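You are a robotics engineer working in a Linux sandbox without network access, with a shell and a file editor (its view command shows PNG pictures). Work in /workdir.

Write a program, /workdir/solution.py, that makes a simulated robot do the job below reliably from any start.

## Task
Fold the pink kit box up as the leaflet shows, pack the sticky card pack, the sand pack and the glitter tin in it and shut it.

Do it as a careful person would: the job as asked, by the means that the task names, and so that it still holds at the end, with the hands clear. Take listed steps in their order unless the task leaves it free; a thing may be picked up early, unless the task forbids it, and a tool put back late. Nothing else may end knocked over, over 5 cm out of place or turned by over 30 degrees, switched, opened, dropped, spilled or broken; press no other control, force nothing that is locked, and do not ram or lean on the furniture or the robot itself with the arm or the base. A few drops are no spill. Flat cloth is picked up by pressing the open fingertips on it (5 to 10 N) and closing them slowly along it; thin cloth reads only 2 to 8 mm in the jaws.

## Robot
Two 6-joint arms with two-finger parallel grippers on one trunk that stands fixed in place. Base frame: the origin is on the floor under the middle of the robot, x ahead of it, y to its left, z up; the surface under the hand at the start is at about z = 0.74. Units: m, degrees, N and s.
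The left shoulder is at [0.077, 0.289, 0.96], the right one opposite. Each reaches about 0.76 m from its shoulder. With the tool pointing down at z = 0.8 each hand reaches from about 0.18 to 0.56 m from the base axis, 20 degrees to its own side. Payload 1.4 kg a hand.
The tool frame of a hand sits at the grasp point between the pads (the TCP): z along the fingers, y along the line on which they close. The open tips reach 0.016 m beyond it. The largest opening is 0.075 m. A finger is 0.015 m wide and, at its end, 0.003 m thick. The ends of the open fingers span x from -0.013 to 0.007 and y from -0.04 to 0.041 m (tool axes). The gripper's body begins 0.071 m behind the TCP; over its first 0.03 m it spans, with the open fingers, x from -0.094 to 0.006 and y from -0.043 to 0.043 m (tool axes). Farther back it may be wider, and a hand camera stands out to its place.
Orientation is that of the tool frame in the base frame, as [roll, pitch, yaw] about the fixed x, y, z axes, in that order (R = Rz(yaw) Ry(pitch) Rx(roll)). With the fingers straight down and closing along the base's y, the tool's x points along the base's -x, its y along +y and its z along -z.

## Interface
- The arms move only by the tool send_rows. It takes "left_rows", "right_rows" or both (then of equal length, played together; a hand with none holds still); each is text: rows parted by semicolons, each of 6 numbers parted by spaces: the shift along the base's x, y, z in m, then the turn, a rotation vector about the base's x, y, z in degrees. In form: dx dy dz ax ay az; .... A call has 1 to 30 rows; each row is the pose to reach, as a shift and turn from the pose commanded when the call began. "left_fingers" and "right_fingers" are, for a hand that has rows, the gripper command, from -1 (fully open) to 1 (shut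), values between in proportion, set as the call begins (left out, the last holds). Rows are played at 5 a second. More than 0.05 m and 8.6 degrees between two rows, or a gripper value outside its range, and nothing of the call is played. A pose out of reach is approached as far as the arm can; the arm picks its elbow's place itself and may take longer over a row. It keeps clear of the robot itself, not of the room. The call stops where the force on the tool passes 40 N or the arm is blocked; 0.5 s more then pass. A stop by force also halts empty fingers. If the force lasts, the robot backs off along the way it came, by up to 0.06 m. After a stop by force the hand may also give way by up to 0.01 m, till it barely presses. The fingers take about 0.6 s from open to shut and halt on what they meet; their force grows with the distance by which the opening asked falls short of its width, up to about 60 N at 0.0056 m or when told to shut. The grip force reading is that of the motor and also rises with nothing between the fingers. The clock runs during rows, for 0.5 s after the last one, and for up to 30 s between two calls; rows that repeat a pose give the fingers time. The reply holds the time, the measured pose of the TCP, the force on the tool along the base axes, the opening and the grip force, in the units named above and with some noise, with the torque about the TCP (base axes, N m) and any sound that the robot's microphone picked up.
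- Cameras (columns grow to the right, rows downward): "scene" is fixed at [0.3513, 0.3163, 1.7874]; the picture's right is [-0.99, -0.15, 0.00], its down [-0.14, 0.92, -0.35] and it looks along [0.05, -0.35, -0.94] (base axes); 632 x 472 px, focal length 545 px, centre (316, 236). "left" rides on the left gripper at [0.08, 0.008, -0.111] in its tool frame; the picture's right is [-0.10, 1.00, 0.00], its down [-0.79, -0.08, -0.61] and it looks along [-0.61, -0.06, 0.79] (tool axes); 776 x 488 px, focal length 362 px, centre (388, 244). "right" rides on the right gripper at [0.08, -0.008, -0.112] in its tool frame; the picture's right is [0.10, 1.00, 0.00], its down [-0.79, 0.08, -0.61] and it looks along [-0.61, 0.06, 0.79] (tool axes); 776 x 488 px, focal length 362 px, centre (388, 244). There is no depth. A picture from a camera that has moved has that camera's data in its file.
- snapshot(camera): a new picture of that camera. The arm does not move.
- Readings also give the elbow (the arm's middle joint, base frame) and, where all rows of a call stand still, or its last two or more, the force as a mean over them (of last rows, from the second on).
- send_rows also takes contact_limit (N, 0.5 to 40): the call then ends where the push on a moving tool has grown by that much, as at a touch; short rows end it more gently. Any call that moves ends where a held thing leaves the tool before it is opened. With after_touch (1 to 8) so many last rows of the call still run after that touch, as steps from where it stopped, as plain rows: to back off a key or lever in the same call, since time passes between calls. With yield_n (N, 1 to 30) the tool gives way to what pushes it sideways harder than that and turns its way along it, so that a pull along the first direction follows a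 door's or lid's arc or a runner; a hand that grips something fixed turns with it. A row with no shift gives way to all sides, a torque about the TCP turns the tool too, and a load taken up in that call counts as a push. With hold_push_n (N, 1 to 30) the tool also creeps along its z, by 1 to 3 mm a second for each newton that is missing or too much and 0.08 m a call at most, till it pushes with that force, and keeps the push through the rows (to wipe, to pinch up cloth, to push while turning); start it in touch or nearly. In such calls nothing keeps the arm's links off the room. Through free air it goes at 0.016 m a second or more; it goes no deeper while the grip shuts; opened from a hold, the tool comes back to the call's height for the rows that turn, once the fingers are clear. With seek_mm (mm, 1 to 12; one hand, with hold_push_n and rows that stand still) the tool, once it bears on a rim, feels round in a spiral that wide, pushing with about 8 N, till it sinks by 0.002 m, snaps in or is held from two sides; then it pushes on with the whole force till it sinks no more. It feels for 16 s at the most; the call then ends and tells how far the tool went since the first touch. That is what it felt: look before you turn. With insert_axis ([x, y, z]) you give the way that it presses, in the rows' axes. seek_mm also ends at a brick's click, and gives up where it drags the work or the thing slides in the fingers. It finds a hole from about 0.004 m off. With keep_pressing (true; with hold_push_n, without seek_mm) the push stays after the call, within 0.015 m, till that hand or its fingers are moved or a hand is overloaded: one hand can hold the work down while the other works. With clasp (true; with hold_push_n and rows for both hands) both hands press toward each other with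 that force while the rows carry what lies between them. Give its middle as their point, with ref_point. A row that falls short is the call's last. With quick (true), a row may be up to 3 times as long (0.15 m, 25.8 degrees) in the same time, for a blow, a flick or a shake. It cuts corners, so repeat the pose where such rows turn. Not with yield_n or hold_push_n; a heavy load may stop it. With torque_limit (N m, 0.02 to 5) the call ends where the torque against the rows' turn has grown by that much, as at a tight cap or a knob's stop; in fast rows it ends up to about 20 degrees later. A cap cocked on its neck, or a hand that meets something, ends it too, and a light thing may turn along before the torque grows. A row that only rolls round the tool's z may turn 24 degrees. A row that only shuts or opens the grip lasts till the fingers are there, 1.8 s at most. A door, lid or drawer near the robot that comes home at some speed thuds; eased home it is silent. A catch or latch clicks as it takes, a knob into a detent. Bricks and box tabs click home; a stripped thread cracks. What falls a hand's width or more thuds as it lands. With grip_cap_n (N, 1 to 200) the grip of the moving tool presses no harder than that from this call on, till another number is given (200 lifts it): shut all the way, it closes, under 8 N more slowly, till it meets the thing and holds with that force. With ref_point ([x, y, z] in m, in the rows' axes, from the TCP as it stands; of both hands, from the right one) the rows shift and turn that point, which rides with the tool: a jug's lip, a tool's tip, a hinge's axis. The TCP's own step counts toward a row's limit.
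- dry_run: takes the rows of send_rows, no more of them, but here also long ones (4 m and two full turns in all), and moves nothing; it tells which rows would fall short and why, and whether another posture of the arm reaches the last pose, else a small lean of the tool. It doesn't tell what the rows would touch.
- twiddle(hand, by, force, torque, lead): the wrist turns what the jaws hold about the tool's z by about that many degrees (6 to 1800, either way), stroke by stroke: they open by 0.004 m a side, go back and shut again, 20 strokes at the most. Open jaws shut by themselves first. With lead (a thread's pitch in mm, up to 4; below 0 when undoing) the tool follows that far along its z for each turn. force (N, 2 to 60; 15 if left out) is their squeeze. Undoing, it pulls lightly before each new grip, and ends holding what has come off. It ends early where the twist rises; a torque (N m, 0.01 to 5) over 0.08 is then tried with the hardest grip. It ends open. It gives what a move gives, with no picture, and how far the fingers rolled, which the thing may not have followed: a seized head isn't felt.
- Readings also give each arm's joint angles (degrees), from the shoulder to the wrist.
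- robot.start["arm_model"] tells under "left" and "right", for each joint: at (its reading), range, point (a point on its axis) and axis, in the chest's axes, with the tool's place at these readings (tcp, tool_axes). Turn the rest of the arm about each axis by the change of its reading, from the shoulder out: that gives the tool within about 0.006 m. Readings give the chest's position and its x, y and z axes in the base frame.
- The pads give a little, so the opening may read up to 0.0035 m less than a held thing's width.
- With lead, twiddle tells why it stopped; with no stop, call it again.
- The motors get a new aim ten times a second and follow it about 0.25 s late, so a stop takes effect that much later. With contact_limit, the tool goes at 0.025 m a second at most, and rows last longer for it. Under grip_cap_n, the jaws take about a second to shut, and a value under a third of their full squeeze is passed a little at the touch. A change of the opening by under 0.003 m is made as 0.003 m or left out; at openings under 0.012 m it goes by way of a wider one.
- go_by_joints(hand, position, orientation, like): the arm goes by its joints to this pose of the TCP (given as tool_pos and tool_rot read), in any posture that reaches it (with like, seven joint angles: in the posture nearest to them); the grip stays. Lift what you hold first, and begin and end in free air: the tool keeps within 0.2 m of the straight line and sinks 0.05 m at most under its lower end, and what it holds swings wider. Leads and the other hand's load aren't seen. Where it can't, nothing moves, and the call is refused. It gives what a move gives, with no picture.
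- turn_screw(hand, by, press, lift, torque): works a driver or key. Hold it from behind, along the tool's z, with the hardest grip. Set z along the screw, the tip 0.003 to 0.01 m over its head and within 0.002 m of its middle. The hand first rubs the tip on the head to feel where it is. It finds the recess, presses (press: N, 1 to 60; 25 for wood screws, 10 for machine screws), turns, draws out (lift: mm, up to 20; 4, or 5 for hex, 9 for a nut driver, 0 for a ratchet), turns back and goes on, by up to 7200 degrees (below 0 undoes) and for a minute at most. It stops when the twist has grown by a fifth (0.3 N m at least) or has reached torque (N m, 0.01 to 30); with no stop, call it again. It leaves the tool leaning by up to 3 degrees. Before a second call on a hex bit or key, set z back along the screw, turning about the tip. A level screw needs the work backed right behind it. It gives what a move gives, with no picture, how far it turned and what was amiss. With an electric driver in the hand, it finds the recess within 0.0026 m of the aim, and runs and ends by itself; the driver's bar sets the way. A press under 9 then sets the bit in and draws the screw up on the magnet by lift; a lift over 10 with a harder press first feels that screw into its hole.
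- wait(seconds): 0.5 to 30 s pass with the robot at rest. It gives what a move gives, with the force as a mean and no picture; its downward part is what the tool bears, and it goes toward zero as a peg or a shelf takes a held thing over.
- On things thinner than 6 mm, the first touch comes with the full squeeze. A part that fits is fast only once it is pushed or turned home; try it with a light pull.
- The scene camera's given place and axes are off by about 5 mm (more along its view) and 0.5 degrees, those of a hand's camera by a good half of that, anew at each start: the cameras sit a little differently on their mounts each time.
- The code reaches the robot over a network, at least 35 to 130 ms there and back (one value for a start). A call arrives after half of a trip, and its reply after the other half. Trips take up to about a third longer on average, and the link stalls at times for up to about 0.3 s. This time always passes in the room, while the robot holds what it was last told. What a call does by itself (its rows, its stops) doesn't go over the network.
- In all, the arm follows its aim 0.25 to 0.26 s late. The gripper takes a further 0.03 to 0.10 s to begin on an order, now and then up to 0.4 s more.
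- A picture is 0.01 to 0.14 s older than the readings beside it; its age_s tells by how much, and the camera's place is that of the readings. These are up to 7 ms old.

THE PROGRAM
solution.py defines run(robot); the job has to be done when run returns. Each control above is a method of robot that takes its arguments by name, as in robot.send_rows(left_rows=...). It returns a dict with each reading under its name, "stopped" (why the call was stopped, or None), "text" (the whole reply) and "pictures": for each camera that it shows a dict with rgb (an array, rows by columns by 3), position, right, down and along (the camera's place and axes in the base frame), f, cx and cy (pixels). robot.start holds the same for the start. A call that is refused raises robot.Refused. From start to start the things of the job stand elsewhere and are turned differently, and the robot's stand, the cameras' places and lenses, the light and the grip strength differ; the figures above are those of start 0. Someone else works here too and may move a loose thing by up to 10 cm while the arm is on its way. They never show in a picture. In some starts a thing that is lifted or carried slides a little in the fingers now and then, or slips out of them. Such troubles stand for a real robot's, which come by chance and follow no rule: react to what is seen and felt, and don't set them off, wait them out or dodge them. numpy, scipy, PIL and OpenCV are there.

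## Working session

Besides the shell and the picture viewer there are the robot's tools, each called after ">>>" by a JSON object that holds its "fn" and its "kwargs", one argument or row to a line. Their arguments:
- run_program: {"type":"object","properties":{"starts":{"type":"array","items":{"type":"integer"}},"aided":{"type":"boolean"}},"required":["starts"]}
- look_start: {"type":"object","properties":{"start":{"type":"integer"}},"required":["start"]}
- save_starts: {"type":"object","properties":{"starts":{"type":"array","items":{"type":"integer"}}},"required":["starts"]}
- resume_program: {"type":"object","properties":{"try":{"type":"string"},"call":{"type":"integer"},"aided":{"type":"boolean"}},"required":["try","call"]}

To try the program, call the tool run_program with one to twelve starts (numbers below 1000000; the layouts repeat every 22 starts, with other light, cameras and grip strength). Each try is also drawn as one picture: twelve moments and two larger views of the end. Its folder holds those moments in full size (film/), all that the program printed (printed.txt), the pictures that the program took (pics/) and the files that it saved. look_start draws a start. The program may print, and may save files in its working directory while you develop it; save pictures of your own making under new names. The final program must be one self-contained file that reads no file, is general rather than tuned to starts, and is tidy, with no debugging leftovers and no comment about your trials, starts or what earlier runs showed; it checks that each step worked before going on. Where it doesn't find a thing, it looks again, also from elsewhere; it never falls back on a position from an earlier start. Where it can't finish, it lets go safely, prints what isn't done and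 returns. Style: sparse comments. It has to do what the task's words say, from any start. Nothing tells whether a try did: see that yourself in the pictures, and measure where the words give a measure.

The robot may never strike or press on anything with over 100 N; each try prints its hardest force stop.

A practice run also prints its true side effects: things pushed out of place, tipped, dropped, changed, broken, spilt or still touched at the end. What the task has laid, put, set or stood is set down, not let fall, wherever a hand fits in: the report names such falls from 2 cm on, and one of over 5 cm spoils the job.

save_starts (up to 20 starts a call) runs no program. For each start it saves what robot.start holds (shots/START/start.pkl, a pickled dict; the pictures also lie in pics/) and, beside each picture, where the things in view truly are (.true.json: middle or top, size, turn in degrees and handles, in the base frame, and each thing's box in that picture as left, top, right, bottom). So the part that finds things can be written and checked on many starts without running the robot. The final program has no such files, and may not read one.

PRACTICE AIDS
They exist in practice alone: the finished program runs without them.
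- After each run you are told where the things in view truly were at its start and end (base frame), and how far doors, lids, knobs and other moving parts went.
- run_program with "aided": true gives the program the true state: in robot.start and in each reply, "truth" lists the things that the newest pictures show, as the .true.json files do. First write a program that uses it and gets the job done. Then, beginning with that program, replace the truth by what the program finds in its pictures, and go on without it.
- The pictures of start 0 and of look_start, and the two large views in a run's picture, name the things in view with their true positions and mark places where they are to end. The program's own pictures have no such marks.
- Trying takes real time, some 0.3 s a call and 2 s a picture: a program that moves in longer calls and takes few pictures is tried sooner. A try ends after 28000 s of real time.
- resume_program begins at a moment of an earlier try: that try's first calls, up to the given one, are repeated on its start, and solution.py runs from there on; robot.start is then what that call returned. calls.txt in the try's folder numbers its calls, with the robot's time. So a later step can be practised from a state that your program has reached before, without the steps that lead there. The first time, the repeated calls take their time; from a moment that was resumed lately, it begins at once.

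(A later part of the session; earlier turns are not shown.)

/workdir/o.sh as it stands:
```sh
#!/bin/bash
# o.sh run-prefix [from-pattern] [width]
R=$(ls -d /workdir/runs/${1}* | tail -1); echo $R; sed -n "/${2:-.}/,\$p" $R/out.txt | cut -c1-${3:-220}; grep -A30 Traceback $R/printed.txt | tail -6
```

```bash
cd /workdir && ./o.sh 090_start51 "=== #400" 220 | head -90; ls runs/090_start51 runs/090_start51/film
```

```text
/workdir/runs/090_start51
=== #400 fold_ears  t=579 real=591 [415 -15 -180]
#402 look r 0.94 moved[-1 -4] -0.2 err[-1 -1] 0  
#403 take:1545>fold_ears R e[6 6 -3] F[0 1 8] g30.0
#407 grip:383>pinch R e[0 0 0] F[0 1 5] g1.9 BOX=[414 -17 742 -180 0]
#408 take:1549>fold_ears R e[-2 0 0] F[1 0 -7] g1.9 rs=87
#411 look lr 0.93 moved[-4 5] 0.3 err[-2 5] 0  
#412 fold_ears:1689 L e[-8 -11 0] F[2 12 -15] g0.0 q[31 35 115 11 56 -51] miss[-1.1 -0.3 -0.1  0.6  1.6  0.1] rfe=131
#414 fold_ears:1692 L e[-6 2 2] F[1 0 -2] g0.0 rfe=74
#416 grip:383>release R e[2 1 0] F[-1 -2 -5] g25.9 rs=85
#422 look slr 0.99 moved[3 -2] 0.7 err[-1 2] 0  
=== #423 fold_front  t=608 real=638 [417 -14 -179]
#425 look r 0.99 moved[0 -4] -0.6 err[-1 -2] -0  
#431 take:1549>fold_front R e[-2 1 -1] F[2 2 0] g1.9 rs=87
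#434 look lr 0.99 moved[-2 3] 0.2 err[0 1] 1  
#435 lift_under:1702>raise_front R e[-3 0 0] F[1 -1 -2] g1.9 BOX=[414 -15 766 -179 12] rs=75
#439 lift_under:1705>raise_front L e[5 0 -1] F[-2 1 0] g0.0 BOX=[413 -20 764 -180 13]
#440 lift_under:1706>raise_front R e[2 2 -1] F[1 0 -5] g1.9 BOX=[413 -20 742 -180 0] fw=8 wt=4 iw=3 rs=88
#441 raise_front:1721>fold_front L e[5 4 3] F[-2 0 1] g0.0 fw=3 wt=27 iw=-1
#443 look lr 0.91 moved[1 5] -0.6 err[0 3] 0 iw+9 wt-9  
#444 roll_in:1736>fold_front L e[1 8 5] F[1 0 1] g15.9
#447 roll_in:1736>fold_front L e[2 0 -11] F[-1 1 -1] g58.1
#448 roll_in:1736>fold_front L e[0 -1 -12] F[0 -1 0] g58.1
#449 roll_in:1736>fold_front L e[0 -5 -15] F[0 -1 1] g55.1 q[19 50 90 29 53 22] miss[ 0.2  0.6  0.8 -1.2  3.  -1. ]
#450 roll_in:1736>fold_front L e[-1 -9 -15] F[0 -1 0] g48.8 q[20 51 87 34 59 22] miss[ 0.1  0.6  0.4 -0.4  3.7 -1.3]
#451 roll_in:1736>fold_front L e[-1 -5 -11] F[0 -1 1] g41.1 q[22 51 84 38 63 24] miss[ 0.2  0.4  0.8 -1.   2.5 -0.5]
#452 roll_in:1736>fold_front L e[-3 3 -6] F[0 -2 0] g35.2 lfe=85 ls=84
#453 roll_in:1736>fold_front L e[-3 4 -6] F[-1 -2 5] g28.9 lfe=88
#454 roll_in:1736>fold_front L e[-5 13 -4] F[0 -1 1] g22.9 q[31 61 60 60 84 30] miss[ 0.4  0.5  0.1 -2.8 -1.6  0.6] lfe=98 ls=80
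#455 roll_in:1736>fold_front L e[-2 15 -2] F[-1 0 2] g15.9 q[32 63 56 64 87 31] miss[ 0.5  0.1  0.  -2.3 -1.9  1.4] lfe=100
#456 squeeze:1751>roll_in L e[-2 2 0] F[0 0 6] g1.1 lfe=94
#458 seat_tabs:1765>roll_in L e[6 -4 -11] F[-3 1 -10] g1.1 q[31 63 59 65 90 30] miss[ 0.1  1.1  0.9 -0.8  0.4  0.3] lfe=88 ls=91
#459 grip:383>seat_tabs L e[6 -4 -11] F[-3 1 -9] g1.1 q[31 63 59 65 90 30] miss[ 0.1  1.   1.  -0.9  0.6  0.3]
#460 seat_tabs:1765>roll_in L e[8 -5 -2] F[-2 1 -19] g1.1
#461 grip:383>seat_tabs L e[8 -5 -2] F[-2 1 -21] g1.1
#462 seat_tabs:1765>roll_in L e[9 -6 0] F[-2 1 -20] g1.1
#463 grip:383>seat_tabs L e[9 -6 0] F[-2 1 -20] g1.1
#464 seat_tabs:1765>roll_in L e[8 -5 1] F[-2 1 -24] g1.1
#465 grip:383>seat_tabs L e[8 -5 1] F[-2 1 -24] g1.1
#466 seat_tabs:1765>roll_in L e[9 -5 0] F[-2 1 -20] g1.1
#467 grip:383>seat_tabs L e[9 -5 0] F[-2 1 -20] g1.1
#468 seat_tabs:1765>roll_in L e[9 -6 0] F[-2 1 -20] g1.1
#469 grip:383>seat_tabs L e[9 -6 0] F[-2 1 -20] g1.1
#473 grip:383>release L e[1 -1 -1] F[0 0 1] g30.0 lfe=82 ls=86
#476 grip:383>release R e[1 1 0] F[0 1 3] g25.9 rs=85
#482 look slr 0.99 moved[-3 -3] 0.1 err[-2 3] 0 iw+12 wt-12  
=== #483 fold_front  t=674 real=748 [420 -16 -180]
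#485 look r 0.99 moved[2 -4] -0.4 err[0 -1] -0 wt-12  
#486 take:1545>fold_front R e[5 7 1] F[-3 -6 -10] g30.0
#489 grip:383>pinch R e[-1 -1 0] F[-1 -2 -3] g1.9 BOX=[418 -18 742 180 0]
#490 take:1549>fold_front R e[-3 0 0] F[1 1 -4] g1.9 rs=87
#493 look lr 0.97 moved[-3 4] 0.2 err[0 3] 0 iw+12 wt-12  
#494 lift_under:1702>raise_front R e[-3 -1 0] F[2 1 3] g1.9 BOX=[417 -17 765 180 12] rs=76
#495 lift_under:1703>raise_front L e[6 -2 3] F[-3 4 -2] g0.0 BOX=[414 -19 764 180 12]
#499 lift_under:1706>raise_front R e[4 1 0] F[-1 -2 -12] g1.9 BOX=[412 -19 741 180 0] rs=89
#502 look lr 0.91 moved[6 2] -0.1 err[0 4] -0 wt-8 iw+7  
#506 roll_in:1736>fold_front L e[2 1 -11] F[-1 0 0] g58.1
#507 roll_in:1736>fold_front L e[-1 0 -11] F[1 -1 0] g58.1
#508 roll_in:1736>fold_front L e[-2 -4 -13] F[1 -1 -1] g55.1 q[19 50 90 30 52 22] miss[ 0.2  0.7  0.4 -1.1  2.8 -0.8]
#509 roll_in:1736>fold_front L e[-1 -9 -16] F[0 0 -1] g48.8 q[20 51 87 34 59 22] miss[ 0.1  0.8  0.1  0.1  4.1 -1.3]
#510 roll_in:1736>fold_front L e[-1 -5 -10] F[0 -1 1] g41.1
#512 roll_in:1736>fold_front L e[-4 5 -5] F[0 -1 1] g28.9 lfe=89 ls=83
#513 roll_in:1736>fold_front L e[-4 12 -4] F[-1 -1 7] g22.9 q[31 60 62 60 85 30] miss[ 0.4 -0.   0.8 -3.3 -1.5  0.9] lfe=98 ls=81
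#514 roll_in:1736>fold_front L e[-3 15 -1] F[0 0 1] g15.9 q[32 62 57 64 87 31] miss[ 0.5  0.1 -0.1 -2.3 -1.9  1.3] lfe=100
#515 squeeze:1751>roll_in L e[-2 3 1] F[1 -1 0] g1.1 lfe=94
#517 seat_tabs:1765>roll_in L e[5 -4 -10] F[-2 0 -14] g1.1 lfe=89 ls=91
#518 grip:383>seat_tabs L e[5 -4 -10] F[-2 0 -12] g1.1
#519 seat_tabs:1765>roll_in L e[7 -5 -3] F[-3 1 -16] g1.1
#520 grip:383>seat_tabs L e[7 -5 -3] F[-3 1 -16] g1.1
#521 seat_tabs:1765>roll_in L e[7 -5 0] F[-2 1 -23] g1.1
#522 grip:383>seat_tabs L e[7 -5 0] F[-2 1 -23] g1.1
#523 seat_tabs:1765>roll_in L e[7 -5 0] F[-2 1 -23] g1.1
#524 grip:383>seat_tabs L e[7 -5 0] F[-2 1 -23] g1.1
#525 seat_tabs:1765>roll_in L e[7 -5 0] F[-2 1 -23] g1.1
#526 grip:383>seat_tabs L e[7 -5 0] F[-2 1 -23] g1.1
#527 seat_tabs:1765>roll_in L e[8 -5 0] F[-2 1 -20] g1.1
#528 grip:383>seat_tabs L e[7 -5 0] F[-2 1 -22] g1.1
#532 grip:383>release L e[0 0 -2] F[0 0 3] g30.0 lfe=82 ls=86
#535 grip:383>release R e[2 0 -1] F[-1 -2 -5] g25.9 rs=85
#541 look slr 0.99 moved[-3 -2] -0.1 err[-2 2] -0 iw+10 wt-9  
=== #542 fold_front  t=740 real=845 [419 -16 180]
halted
END t=740 real=845 calls=542 lfe=82 ls=86 fw=4 wt=28 iw=-0 lbe=94 bw=-0 rfe=74 rs=85 llw=1 rbe=82 l=-0 lf=0 rlw=0
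runs/090_start51:
calls.txt
film
film.png
find_105.pkl
find_137.pkl
find_169.pkl
find_172.pkl
find_180.pkl
find_192.pkl
find_195.pkl
find_203.pkl
find_231.pkl
find_234.pkl
find_245.pkl
find_248.pkl
find_265.pkl
find_268.pkl
find_291.pkl
find_294.pkl
find_306.pkl
find_330.pkl
find_333.pkl
find_342.pkl
find_353.pkl
find_356.pkl
find_365.pkl
find_376.pkl
find_379.pkl
find_388.pkl
find_399.pkl
find_402.pkl
find_411.pkl
find_422.pkl
find_425.pkl
find_434.pkl
find_443.pkl
find_482.pkl
find_485.pkl
find_493.pkl
find_502.pkl
find_541.pkl
learn_13.pkl
learn_17.pkl
learn_19.pkl
learn_23.pkl
learn_25.pkl
learn_29.pkl
learn_33.pkl
learn_35.pkl
learn_39.pkl
learn_43.pkl
learn_48.pkl
learn_5.pkl
learn_52.pkl
learn_56.pkl
learn_61.pkl
learn_65.pkl
learn_68.pkl
learn_72.pkl
learn_9.pkl
out.txt
pics
printed.txt
solution.py
spot_109.pkl
spot_113.pkl
spot_118.pkl
spot_141.pkl
spot_145.pkl
spot_150.pkl
spot_77.pkl
spot_81.pkl
spot_86.pkl
state_106.pkl
state_138.pkl
state_170.pkl
state_193.pkl
state_232.pkl
state_246.pkl
state_266.pkl
state_292.pkl
state_331.pkl
state_354.pkl
state_377.pkl
state_400.pkl
state_423.pkl
state_483.pkl
state_542.pkl
state_74.pkl

runs/090_start51/film:
00_0s.png
01_46s.png
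02_75s.png
03_134s.png
04_182s.png
05_260s.png
06_336s.png
07_456s.png
08_513s.png
09_577s.png
10_639s.png
11_740s.png
```

```bash
cd /workdir && cat src/d_poses.py src/f_bench.py
```

```text
def astride(box, panel, angle, camera, lean, along=0, out=22, force=ZERO):
    """The fingers on both faces of a panel; the camera is on that side along its crease, and leans to it."""
    _, crease, way, _ = PANELS[panel]
    line = abs(np.cross(UP, way))
    axes = frame(-way * cos(lean) - line * camera * sin(lean), line * camera)
    return box.bent({panel: angle}).aim(crease + way * out + line * along, axes, panel, force)


def over_side(s, camera, lean, tilt):
    """Tool axes that point down and, by the tilt, inwards over a side of the blank."""
    return frame(-(s * X * sin(tilt) + UP * cos(tilt)) * cos(lean) - Y * camera * sin(lean), Y * camera)


def on_edge(box, s, camera, lean, point, tilt=8, force=ZERO):
    """The outer finger's lowest corner at a point."""
    axes = over_side(s, camera, lean, tilt)
    return box.aim(point, axes, force=force, tip=pad(axes[0, 1] * s, 75) + X * lean / 6000)


def swung(s, angle, radius):
    """A point of the blank when that side is lifted about the other side's crease."""
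    return np.array([s * (radius * cos(angle) - 76.5), 0, radius * sin(angle)])


def levered(box, s, angle):
    """The blank while that side is lifted; the lid rides up on its lower wing."""
    return box.tipped(NAME[-s] + 'side', angle).bent({'back wall': angle / 3.6})


def lever_poses(box, s, camera, lean):
    side = NAME[s] + 'side'
    return [on_edge(box, s, camera, lean, swung(s, 0, 205)), on_edge(box, s, camera, lean, swung(s, 26, 197), 4, -8 * s * X),
            on_edge(box, s, camera, lean, swung(s, 1, 218), 40),
            astride(box.tipped(NAME[-s] + 'side', 33), side, 12, camera, lean), astride(box, side, 88, camera, lean)]


def leaning(hand, at, tilt, azimuth, roll):
    """Tool axes that lean from the vertical, with the azimuth and the roll reckoned from the way the arm points."""
    outwards = atan2(*(at - arm_base(hand))[1::-1])
    way = rot_z(outwards + azimuth) @ X
    return frame(way * sin(tilt) - UP * cos(tilt), rot_z(outwards + roll) @ -X)


def watching(hand, target, distance, axes):
    """The pose that shows the target in the part of the hand's picture that the fingers leave free."""
    at, camera = camera_mount(hand, ERROR_MEAN)
    return Aim(target - axes @ (camera @ unit([0, -.3, 1]) * distance + at), axes, point=ZERO)


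def from_front(tilt):
    return frame([0, sin(tilt), -cos(tilt)], X)


def from_behind(tilt, skew=0):
    return rot_z(-skew) @ frame([0, -sin(tilt), -cos(tilt)], X)


def on_ear(box, s, end, angle, off=5):
    """The shut fingers against the outer face of an ear."""
    ear = NAME[s] + END[end] + 'ear'
    at = box.bent({ear: angle}).at((s * 97.5, end * 106, -off), ear)
    return Aim(at, box.R @ frame([0, -end * sin(42), -cos(42)], end * Y))


def behind(box, angles, panel, y, axes, push, ahead=3):
    """The shut fingers against the outer face of a panel, with the box bent to these angles."""
    bent = box.bent(angles)
    return Aim(bent.at((0, y, -1.2), panel), box.R @ axes, bent.place(panel)[1][:, 2] * push,
               pad(axes[2, 1], 2 * ahead))


def behind_front(box, angle):
    return behind(box, {'front wall': angle, 'wall top': 0, 'inner wall': 0}, 'front wall', -147, from_front(57),
                  min(4, angle / 6))


def behind_lid(box, wall, lid, reach, push=2):
    tilt = np.interp(wall + lid, [100, 165], [55, 25])
    return behind(box, {'back wall': wall, 'lid': lid}, 'lid', 114 + reach, from_behind(tilt, tilt * 25 / 55), push,
                  np.interp(wall + lid, [110, 150], [3, -1]))


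def rolling(box, angle):
    """One finger rolls the inner wall over by this angle; the other comes to back the front wall. Also the gap."""
    top = min(.6 * angle, 88)
    bent = box.bent({'front wall': 90, 'wall top': top, 'inner wall': angle - top})
    at = box.local(bent.at((0, -148, -1.2), 'inner wall'))
    span = at[1] + 70.2 + np.interp(angle, [75, 110], [9, 0])
    tilt = np.clip(atan2(at[2] - 21, span), 0, 57)
    gap = span / cos(tilt)
    inner = 300 / (34 if angle < 130 else 27)
    outer = max(0, (300 - inner * (27 + 7 * cos(angle - top) + 45 * cos(angle))) / 21)
    axes = from_front(tilt)
    return box.aim(at, axes, force=[0, inner * cos(angle) + .7 * outer * (angle > 100), -inner * sin(angle)],
                   tip=pad(axes[1, 1] + axes[2, 1], gap + np.interp(angle, [20, 60], [6, 0]))), gap


def backing_front(box, off):
    """The lower finger of the open hand behind the front wall, and the upper one over the inner wall."""
    return box.aim((0, -70.2 - off, 25 - off / 5), from_front(45), tip=pad(-from_front(45)[2, 1], 62))


def on_wing(box, s, angle):
    return astride(box, NAME[s] + 'lid wing', angle, 1, 68, 26, 24)


def on_flap(box, wall, angle):
    return astride(box.bent({'back wall': wall}), 'lid flap', angle, 1, 30, 0, 19)


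def finger_end(y):
    return np.array([1, y, 16]) / 1000


def on_rim(box, up=0, y=-65, force=ZERO):
    return box.aim((0, y, 47 + up), from_front(45), force=force, tip=finger_end(-5))


def spanning(box, wall, lid, push=0):
    """The upper finger of the open hand pushes the lid, so that the lower one comes to lie behind the back wall."""
    angle = wall + lid
    at = box.bent({'back wall': wall, 'lid': lid}).at((0, 114 + np.interp(angle, [130, 155], [62, 61]), -1.2), 'lid')
    return box.aim(box.local(at), from_behind(min(187 - angle, 56), np.interp(angle, [100, 140], [20, 0])),
                   force=push * np.array([0, -sin(angle), cos(angle) - .25]), tip=finger_end(34.5))


def backing(box, y=64.2, force=ZERO):
    return box.aim((0, y, 34), from_behind(45), force=force, tip=finger_end(-33))


def tucking(box, wall, angle, beyond, off=0, push=0):
    """The lower finger stands beyond the flap's crease by so much, while the upper one lies on the lid."""
    tilt = max(33, 281 - 1.6 * angle)
    aim = box.bent({'back wall': wall, 'lid': angle - wall}).aim(
        (0, 242 + beyond, 21.7 - off), frame([0, -sin(tilt), cos(tilt)], X), 'lid', tip=finger_end(21))
    return aim.moved(force=push * unit(box.at((0, 70, 40)) - aim.p) - 2 * UP * (push > 0))


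def on_lid(box, up, finger=0):
    return box.aim((0, -40, 46.2 + up), from_front(0), tip=finger_end(-finger))


class Grip(namedtuple('Grip', 'arm s camera lean along', defaults=[0])):
    """A way for a hand to hold the box: by a side, or by the front wall where s is 0."""

    def pose(self, box, angle=88):
        if self.s:
            return astride(box, NAME[self.s] + 'side', angle, self.camera, self.lean, self.along, 23)
        return box.aim((self.along, -65.5, 24), frame([-self.camera * sin(self.lean), 0, -cos(self.lean)], X * self.camera))

    def approach(self, box):
        """The poses above the panel, before it and astride it."""
        aim = self.pose(box, np.clip(box.angles[NAME[self.s] + 'side'], 36, 88) if self.s else 88)
        return [aim.back(35).lifted(25), aim.back(35), aim]

    def scoop(self, box):
        """The same for a side that lies nearly flat, with the lower finger along the table."""
        axes = self.pose(box, 36).R
        low = Aim(box.at((self.s * 103.5, self.along, 3)), axes, point=pad(-axes[2, 1], 26))
        before = low.moved(box.R[:, 0] * self.s * .028)
        return [before.lifted(60), before.lifted(4), low]


# The part of the table that the box may sweep, and the places for the work on it.
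ZONE = np.array([[.15, -.36], [.61, .29]])
MIDDLE = (.415, -.015, 180)
WING_PLACE = {-1: (.48, -.01, 148), 1: (.49, .06, 172)}


def zoned(box, corners):
    """The box shifted by the least into the zone."""
    points = (box.centre + corners @ box.R.T)[:, :2]
    shift = (ZONE[0] - points.min(0)).clip(min=0) + (ZONE[1] - points.max(0)).clip(max=0)
    return Box(box.centre + np.r_[shift, 0], box.R, box.angles)


class Bench:
    """The arms at the table: their ways through free air, their looks and their touches."""

    def __init__(self, robot):
        self.link = Link(robot)
        self.arms = self.left, self.right = self.link.arms
        self.sight = Sight(self.link, self.arms)
        self.box, self.otherwise, self.fast, self.items, self.pressed = None, [], set(), {}, False
        self.missed = Counter()
        self.random = np.random.default_rng(0)

    def other(self, arm):
        return self.left if arm is self.right else self.right

    def resting(self, arm):
        axes = frame([.13, -.4 * SIDE[arm.hand], -.9], np.array([-.3, SIDE[arm.hand], 0]))
        return Aim([.33, .3 * SIDE[arm.hand], .95], axes, point=ZERO)

    def aside(self, arm):
        return Aim([.25, .52 * SIDE[arm.hand], .97], DOWN, point=ZERO)

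    def way(self, arm, aim, gap):
        """Joint angles that lead to the aim clear of everything."""
        beside, ends = self.other(arm).body(), [arm.wanted, arm.solve(aim)]

        def clearances(q):
            points = arm.body(q, gap)
            box = np.min(self.box.distance(points) - RADII) if self.box else 1
            return points, np.array([room(points, self.link.far) + .01, np.min(points[:, 2] - RADII) - TABLE - .015,
                                     apart(points, beside) - .015, box])
        tight = [clearances(q) for q in ends]

        @cache
        def clear(a, b):
            number = int(abs(nodes[b] - nodes[a]).max() / 2) + 2
            for t in self.random.permutation(number + 1) / number:
                points, gaps = clearances(nodes[a] + (nodes[b] - nodes[a]) * t)
                need = np.min([least - .002 + .12 * norm(points - at)[:FINGERS].min() for at, least in tight], 0)
                if np.any(gaps < need.clip(max=.014)):
                    return False
            return True
        vias = [self.resting(arm), self.aside(arm)]
        for end in (arm.aim, aim):
            vias += [end.lifted(40), end.lifted(90), end.back(45), end.back(45).lifted(60)]
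            vias += [Aim(np.r_[end.p[:2] * part + arm_base(arm.hand)[:2] * (1 - part), z],
                         leaning(arm.hand, end.p, 25, 0, 0)) for part, z in product((.75, 1), (.9, 1))]
        nodes = ends + [q for q in map(arm.joints_for, vias) if within_limits(q)]
        others = range(2, len(nodes))
        routes = [(0, *middle, 1) for number in range(4) for middle in permutations(others, number)]
        lengths = cdist(nodes, nodes) + 15
        for route in sorted(routes, key=lambda route: lengths[route[:-1], route[1:]].sum()):
            if all(map(clear, route, route[1:])):
                return [nodes[k] for k in route[1:]]
        raise Failed('the %s hand has no free way' % arm.hand)

    def go(self, arm, aim, grip=None):
        arm.follow(self.way(arm, aim, max(arm.gap(), grip or 0)), aim, grip, grip_cap_n=200)

    def rest(self, *arms):
        for arm in arms:
            if norm(arm.aim.tcp() - self.resting(arm).p) > .03:
                self.go(arm, self.resting(arm))
            if arm.adrift:
                self.link.anchor(arm)
                arm.forget()

    def expect(self, angles, *otherwise):
        """Notes how creases should stand now, and how else they may."""
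        self.otherwise += [*otherwise, {crease: self.box.angles[crease] for crease in angles}]
        self.box = self.box.bent(angles)

    def look(self, *arms, moved=4):
        """Finds the box again in these hands' pictures, of which the first counts most; None is the scene camera."""
        views = [self.sight.view(arm) for arm in arms]
        box = self.sight.find(self.box, views, self.otherwise, self.fast, moved)
        if box is None and None not in arms:
            box = self.sight.find(self.box, views + [self.sight.view()], self.otherwise, self.fast, 10)
        if box is None:
            raise Failed('the box isn\'t seen')
        self.box = box

    def inspect(self):
        self.rest(*self.arms)
        self.look(None, *self.arms, moved=8)
        self.otherwise.clear()

    def reach(self, arm, pose, grip=None):
        """Goes to a pose near the box and looks from there; follows the box if it has been moved."""
        helping = [self.other(arm)] * self.near_box(self.other(arm))
        for _ in range(3):
            self.go(arm, pose(), grip)
            self.look(arm, *helping)
            if norm(pose().p - arm.aim.p) < .02:
                return
        raise Failed('the box doesn\'t stay in its place')

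    def land(self, arm, aim):
        """Lowers the fingers till they bear on what lies about at the aim; gives the aim at that height."""
        arm.move(aim.lifted(6))
        arm.settle()
        arm.move(aim.lifted(-3.5), step=.003)
        for _ in range(5):
            height = arm.where()[2]
            if height - arm.aim.p[2] > .0016:
                return aim.lifted((height - aim.p[2]) * 1000 + .3)
            arm.move(arm.aim.lifted(-2))
        raise Failed('there is nothing under the fingers')

    def pinch(self, arm, least=1, most=5):
        arm.grip(0)
        if not least < arm.gap() < most:
            raise Failed('the %s hand missed its grip' % arm.hand)

    def release(self, arm, gap=26, back=55):
        arm.move(arm.aim.moved())
        arm.grip(gap, grip_cap_n=200)
        arm.move(arm.aim.back(back))

    def near_box(self, arm):
        return bool(self.box and np.min(self.box.distance(arm.body()) - RADII) < .02)

    def let_go(self):
        """Takes both hands off whatever they touch."""
        for arm in self.arms:
            with suppress(Failed):
                arm.forget()
                if self.near_box(arm) or arm.aim.p[2] < TABLE + .06:
                    arm.move(arm.aim)
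                    arm.grip(min(75, arm.gap() + 22), grip_cap_n=200)
                    arm.move(max([arm.aim.back(50), arm.aim.back(30).lifted(35), arm.aim.lifted(50)],
                                 key=lambda aim: arm.ease([aim]) > -3))
        for arm in self.arms:
            with suppress(Failed):
                self.rest(arm)

    def find_blank(self):
        middle = Box.lying(.42, -.03, 0)
        for arm in (None, *self.arms):
            if arm:
                self.go(arm, self.resting(arm))
            view = self.sight.view(arm)
            box = search_box(view, middle, .24, range(0, 360, 5))
            box = fit_box(box, [view], np.r_[8, 8, FIXED[2:5], 4, FIXED[6:]], [np.repeat([5, 1.5 if arm else .3], 3)])[0]
            if share(box, [view]) > .5:
                self.box = box.level()
                self.sight.place_blank(self.box)
                self.sight.learn(view)
                return view
        raise Failed('the blank isn\'t seen')

    def viewpoints(self, arm, number):
        """Poses that show the blank, with joint angles as unlike as can be."""
        options, beside = [], self.other(arm).body()
        for x, y, distance, tilt, azimuth, roll in self.random.uniform(
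                [-50, -80, .2, 0, -100, -100], [50, 170, .36, 55, 100, 100], (500, 6)):
            target = self.box.at((x, y, 0))
            aim = watching(arm.hand, target, distance, leaning(arm.hand, target, tilt, azimuth, roll))
            q, points = arm.posed(aim, 75)
            if (arm.ease([aim], 75, beside) > 8 and np.min(points[:, 2] - RADII) > TABLE + .055
                    and points[len(HAND) - 1, 2] > TABLE + .62 * distance):
                options.append((q, aim))
        chosen = [max(options, key=lambda option: option[1].p[2] - .2 * option[1].R[2, 2])]
        while len(chosen) < number:
            chosen.append(max(options, key=lambda option: min(norm((option[0] - q) * [2, 2, 2, 1, 1, .6]) for q, _ in chosen)))
        return [aim for _, aim in chosen]

    def survey(self):
        for arm in self.arms:
            self.go(arm, self.aside(arm), 75)
        for arm in self.arms:
            self.sight.view(arm)
        self.find_blank()
        for arm in self.arms:
            views, learned = [], 0
            for aim in self.viewpoints(arm, 11):
                with suppress(Failed):
                    self.go(arm, aim)
                    arm.settle()
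                    views.append(self.sight.view(arm))
                    if self.sight.learn(views[-1]):
                        learned += 1
                    else:
                        self.go(arm, self.aside(arm))
                        self.find_blank()
                if learned == 7:
                    break
            if learned < 4:
                raise Failed('the %s hand\'s camera doesn\'t show the blank' % arm.hand)
            self.sight.learn_mount(arm, views)
            self.box = self.sight.blank(self.sight.state)
            self.go(arm, self.aside(arm))
```

```bash
cd /workdir && for r in 30 31 34 37 38 40 41 44 50 51 65; do echo "-- $r"; grep -E "fold_ears:1689" runs/090_start$r/out.txt | cut -c1-200; done; cat src/b_box.py
```

```text
-- 30
#270 fold_ears:1689 R e[1 1 0] F[-1 -1 -2] g0.0 lbe=162
#293 fold_ears:1689 R e[0 2 -1] F[0 -1 0] g0.0 rs=87 rbe=162
#316 fold_ears:1689 L e[4 -3 0] F[-1 1 -1] g0.0 lfe=152
#338 fold_ears:1689 L e[-5 -6 0] F[0 8 -11] g0.0 rfe=144
-- 31
#270 fold_ears:1689 R e[2 2 -1] F[0 0 3] g0.0 lbe=159
#293 fold_ears:1689 R e[1 2 -1] F[0 0 1] g0.0 rbe=162
#316 fold_ears:1689 L e[7 -5 -1] F[-2 4 -4] g0.0 BOX=[435 -11 742 179 0] lfe=142
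#339 fold_ears:1689 L e[-3 -7 -1] F[0 5 -4] g0.0 rfe=148
#362 fold_ears:1689 L e[-7 -8 0] F[0 9 -10] g0.0 rfe=139
#385 fold_ears:1689 L e[-10 -10 1] F[0 13 -15] g0.0 q[31 33 117 2 57 -50] miss[-1.1 -0.3  0.1 -0.2  1.6  0.8] rfe=133
-- 34
#272 fold_ears:1689 R e[1 3 0] F[-1 -2 -3] g0.0 lbe=163
#295 fold_ears:1689 R e[0 2 -2] F[0 -1 1] g0.0 rbe=161
#318 fold_ears:1689 L e[5 -4 -1] F[-1 2 -1] g0.0 BOX=[430 -22 741 178 0] lfe=147
#340 fold_ears:1689 L e[-7 -10 0] F[1 9 -8] g0.0 rfe=136
-- 37
#250 fold_ears:1689 R e[0 1 -1] F[0 0 1] g0.0 lbe=162
#273 fold_ears:1689 R e[1 3 -2] F[0 -1 1] g0.0 rbe=161
#296 fold_ears:1689 L e[7 -5 -1] F[-2 4 -3] g0.0 BOX=[422 -15 741 -180 0] lfe=142
#319 fold_ears:1689 L e[-6 -9 -2] F[1 10 -10] g0.0 rfe=140
-- 38
#271 fold_ears:1689 R e[1 1 0] F[-1 -1 -2] g0.0 lbe=163
#294 fold_ears:1689 R e[-3 4 -1] F[0 -7 -9] g0.0 rbe=156
#317 fold_ears:1689 L e[8 -5 -2] F[-2 3 -1] g0.0 BOX=[417 -17 741 179 0] lfe=141
#340 fold_ears:1689 L e[-11 -11 0] F[1 14 -15] g0.0 q[31 33 118 5 55 -50] miss[-1.1 -0.3 -0.2  0.3  2.   0.3] BOX=[418 -17 741 179 0] rfe=128
#363 fold_ears:1689 L e[-10 -9 2] F[0 15 -19] g0.0 q[31 33 117 6 55 -51] miss[-1.1 -0.1 -0.8  1.   1.5  0.2] BOX=[420 -18 741 178 0] rfe=132
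-- 40
#265 fold_ears:1689 R e[3 2 -1] F[0 0 2] g0.0 lbe=158
#288 fold_ears:1689 R e[-4 4 -1] F[0 -5 -6] g0.0 rbe=156
#311 fold_ears:1689 L e[5 -4 0] F[-1 1 2] g0.0 lfe=148
#334 fold_ears:1689 L e[-5 -7 0] F[0 8 -9] g0.0 rfe=144
-- 41
#303 fold_ears:1689 R e[3 1 -1] F[0 1 4] g0.0 lbe=158
#325 fold_ears:1689 R e[1 3 -1] F[0 -3 -3] g0.0 rbe=161
#348 fold_ears:1689 L e[6 -4 1] F[-2 4 -5] g0.0 BOX=[424 -11 742 178 0] lfe=146
#371 fold_ears:1689 L e[-3 -9 -1] F[0 9 -8] g0.0 rfe=145
-- 44
#318 fold_ears:1689 R e[1 1 -1] F[0 1 2] g0.0 lbe=164
#341 fold_ears:1689 R e[-2 4 -2] F[1 -2 -1] g0.0 rbe=155
#364 fold_ears:1689 L e[7 -6 0] F[-3 5 -7] g0.0 BOX=[439 -15 741 179 0] lfe=141
#406 fold_ears:1689 L e[-9 -9 0] F[-1 13 -17] g0.0 q[33 32 120 0 60 -47] miss[-1.  -0.2 -0.3  0.6  1.5  0.3] BOX=[420 -16 741 -179 0] rfe=133
-- 50
#304 fold_ears:1689 R e[1 1 -1] F[0 0 2] g0.0 lbe=161
#327 fold_ears:1689 R e[0 3 -2] F[0 -2 0] g0.0 rbe=163
#350 fold_ears:1689 L e[5 -4 -1] F[-1 2 0] g0.0 BOX=[423 -20 741 -180 0] lfe=147
#373 fold_ears:1689 L e[-5 -6 -1] F[0 6 -5] g0.0 rfe=146
-- 51
#343 fold_ears:1689 R e[1 1 0] F[0 1 3] g0.0 lbe=166
#366 fold_ears:1689 R e[-5 8 0] F[-1 -11 -15] g0.0 rbe=146
#389 fold_ears:1689 L e[7 -4 -2] F[-2 2 -2] g0.0 BOX=[410 -21 742 -180 0] lfe=145
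#412 fold_ears:1689 L e[-8 -11 0] F[2 12 -15] g0.0 q[31 35 115 11 56 -51] miss[-1.1 -0.3 -0.1  0.6  1.6  0.1] rfe=131
-- 65
#304 fold_ears:1689 R e[2 2 -1] F[-1 -2 -3] g0.0 lbe=162
#327 fold_ears:1689 R e[-6 6 -1] F[0 -7 -7] g0.0 rbe=148
#350 fold_ears:1689 L e[9 -6 -1] F[-3 4 -3] g0.0 BOX=[431 -9 741 178 0] lfe=141
#373 fold_ears:1689 L e[-11 -14 -2] F[1 15 -15] g0.0 q[29 34 117 5 56 -52] miss[-1.3 -0.1 -0.1  0.1  2.4  0.5] BOX=[431 -10 741 178 0] rfe=126


# The blank, in mm: x across, y from the front wall to the lid, z from the middle of the card.
CARD = 2.4
BLANK_MIDDLE = np.array([0, 56., 0])
NAME, END = {-1: 'left ', 1: 'right '}, {-1: 'front ', 1: 'back '}


def mirrored(half):
    return half + [(-x, y) for x, y in half[::-1]]


def blank():
    """For each panel: its parent, a point on its crease, the way that it extends, and its outline."""
    panels = {
        'base': (None, (0, 0), (0, 1), mirrored([(76.5, -69), (76.5, 69)])),
        'front wall': ('base', (0, -69), (0, -1), mirrored([(77.5, -114), (77.5, -69)])),
        'wall top': ('front wall', (0, -114), (0, -1), mirrored([(73.5, -121), (73.5, -114)])),
        'inner wall': ('wall top', (0, -121), (0, -1),
                       mirrored([(22, -163.4), (25, -166.4), (57, -166.4), (60, -163.4), (70.6, -163.4), (73.5, -121)])),
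        'back wall': ('base', (0, 69), (0, 1), mirrored([(76.5, 69), (76.5, 114)])),
        'lid': ('back wall', (0, 114), (0, 1), mirrored([(72.2, 114), (72.2, 242)])),
        'lid flap': ('lid', (0, 242), (0, 1), mirrored([(66.8, 242), (55.4, 277.8)]))}
    for s, name in NAME.items():
        for panel, parent, crease, way, outline in (
                ('side', 'base', (76.5, 0), (1, 0), [(76.5, -66), (121.1, -66), (121.1, 66), (76.5, 66)]),
                ('front ear', name + 'side', (100, -66), (0, -1),
                 [(79.5, -66), (79.5, -124.1), (109.2, -124.1), (119.3, -103.8), (119.3, -66)]),
                ('back ear', name + 'side', (100, 66), (0, 1),
                 [(119.3, 66), (119.3, 97.8), (109.2, 117.6), (79.5, 117.6), (79.5, 66)]),
                ('lid wing', 'lid', (72.2, 178), (1, 0),
                 [(72.2, 119), (78, 120.6), (85.8, 125.3), (93.8, 134.1), (101.7, 146.2), (108.7, 160.3),
                  (108.7, 220.3), (72.2, 234.5)])):
            panels[name + panel] = (parent, (s * crease[0], crease[1]), (s * way[0], way[1]),
                                    [(s * x, y) for x, y in outline[::s]])
    return {name: (parent, np.r_[crease, 0.], np.r_[way, 0.], np.c_[outline, np.zeros(len(outline))])
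            for name, (parent, crease, way, outline) in panels.items()}


PANELS = blank()
INDEX = {name: k for k, name in enumerate(PANELS)}
CREASES = list(PANELS)[1:]


def lineage(panel):
    return [] if panel is None else lineage(PANELS[panel][0]) + [panel]


def bounds():
    """Each panel's convex hull, as lines."""
    lines = np.tile([0, 0, -1e3], (len(PANELS), 10, 1))
    for k, (_, _, _, outline) in enumerate(PANELS.values()):
        corners = cv2.convexHull(outline[:, :2].astype('f4'))[:, 0]
        out = unit((np.roll(corners, -1, 0) - corners)[:, ::-1] * [1, -1])
        lines[k, :len(out)] = np.c_[out, -dot(out, corners)]
    return lines


def rim_points():
    """Points along the panels' rims: the panel, the point, the way out, and whether the card is cut there."""
    rows = []
    for name, (_, _, _, outline) in PANELS.items():
        creases = [panel[1:3] for other, panel in PANELS.items() if panel[0] and name in (other, panel[0])]
        for a, b in zip(outline, np.roll(outline, -1, 0)):
            number = int((norm(b - a) - 2) / 5)
            for p in a + (b - a) * (np.arange(number)[:, None] + .5) / max(number, 1):
                cut = all(abs(dot(p - crease, way)) > .1 for crease, way in creases)
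                rows.append((INDEX[name], p / 1000, np.cross(unit(b - a), UP), cut))
    return [np.array(column) for column in zip(*rows)]


BOUNDS = bounds()
RIM_PANEL, RIM_POINT, RIM_OUT, RIM_CUT = rim_points()
MOVES = np.array([[crease in lineage(panel) for crease in CREASES] for panel in PANELS])


class Box:
    """The pose of the box and the angles of its creases."""

    def __init__(self, centre, R, angles=None):
        self.centre, self.R = np.array(centre, float), R
        self.angles = dict(dict.fromkeys(CREASES, 0.), **(angles or {}))

    @staticmethod
    def lying(x, y, yaw, angles=None):
        return Box([x, y, TABLE + CARD / 2000], rot_z(yaw), angles)

    def yaw(self):
        return atan2(self.R[1, 0], self.R[0, 0])

    def lie(self):
        return (*self.centre[:2], self.yaw())

    def level(self):
        return Box.lying(*self.lie(), self.angles)

    def bent(self, angles):
        return Box(self.centre, self.R, dict(self.angles, **angles))

    def tipped(self, panel, angle):
        """The box turned up about the crease of a panel that stays where it is."""
        crease, way = PANELS[panel][1:3]
        R = self.R @ turn(np.cross(UP, way) * angle)
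        return Box(self.centre + (self.R - R) @ crease / 1000, R, self.angles).bent({panel: self.angles[panel] + angle})

    def folded(self, panel, p, R):
        crease, way = PANELS[panel][1:3]
        axes = R @ turn(np.array([way[1], -way[0], 0]) * self.angles[panel])
        return p + (R - axes) @ crease / 1000, axes

    def place(self, panel):
        return (self.centre, self.R) if panel == 'base' else self.folded(panel, *self.place(PANELS[panel][0]))

    def places(self):
        places = {'base': (self.centre, self.R)}
        for panel in CREASES:
            places[panel] = self.folded(panel, *places[PANELS[panel][0]])
        return [np.array(column) for column in zip(*places.values())]

    def at(self, point, panel='base'):
        p, R = self.place(panel)
        return p + np.asarray(point, float) @ R.T / 1000

    def local(self, p):
        return (p - self.centre) @ self.R * 1000

    def outlines(self):
        return [p + panel[3] @ R.T / 1000 for p, R, panel in zip(*self.places(), PANELS.values())]

    def aim(self, point, axes, panel='base', force=ZERO, tip=TIP):
        return Aim(self.at(point, panel), self.place(panel)[1] @ axes, self.R @ np.array(force, float), tip)

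    def distance(self, points):
        p, R = self.places()
        local = (points - p[:, None]) @ R * 1000
        beside = np.max(local[..., :2] @ BOUNDS[..., :2].transpose(0, 2, 1) + BOUNDS[:, None, :, 2], -1)
        return np.min(np.hypot(beside.clip(0), local[..., 2]), 0) / 1000

    def hit(self, origin, rays):
        """How far along each ray it meets each panel."""
        p, R = self.places()
        start, way = (origin - p)[:, None] @ R, rays @ R
        t = -start[..., 2] / (way[..., 2] + 1e-12)
        at = (start + t[..., None] * way)[..., :2] * 1000
        inside = np.max(at @ BOUNDS[..., :2].transpose(0, 2, 1) + BOUNDS[:, None, :, 2], -1) < 0
        return np.where(inside & (t > 0), t, np.inf)
```

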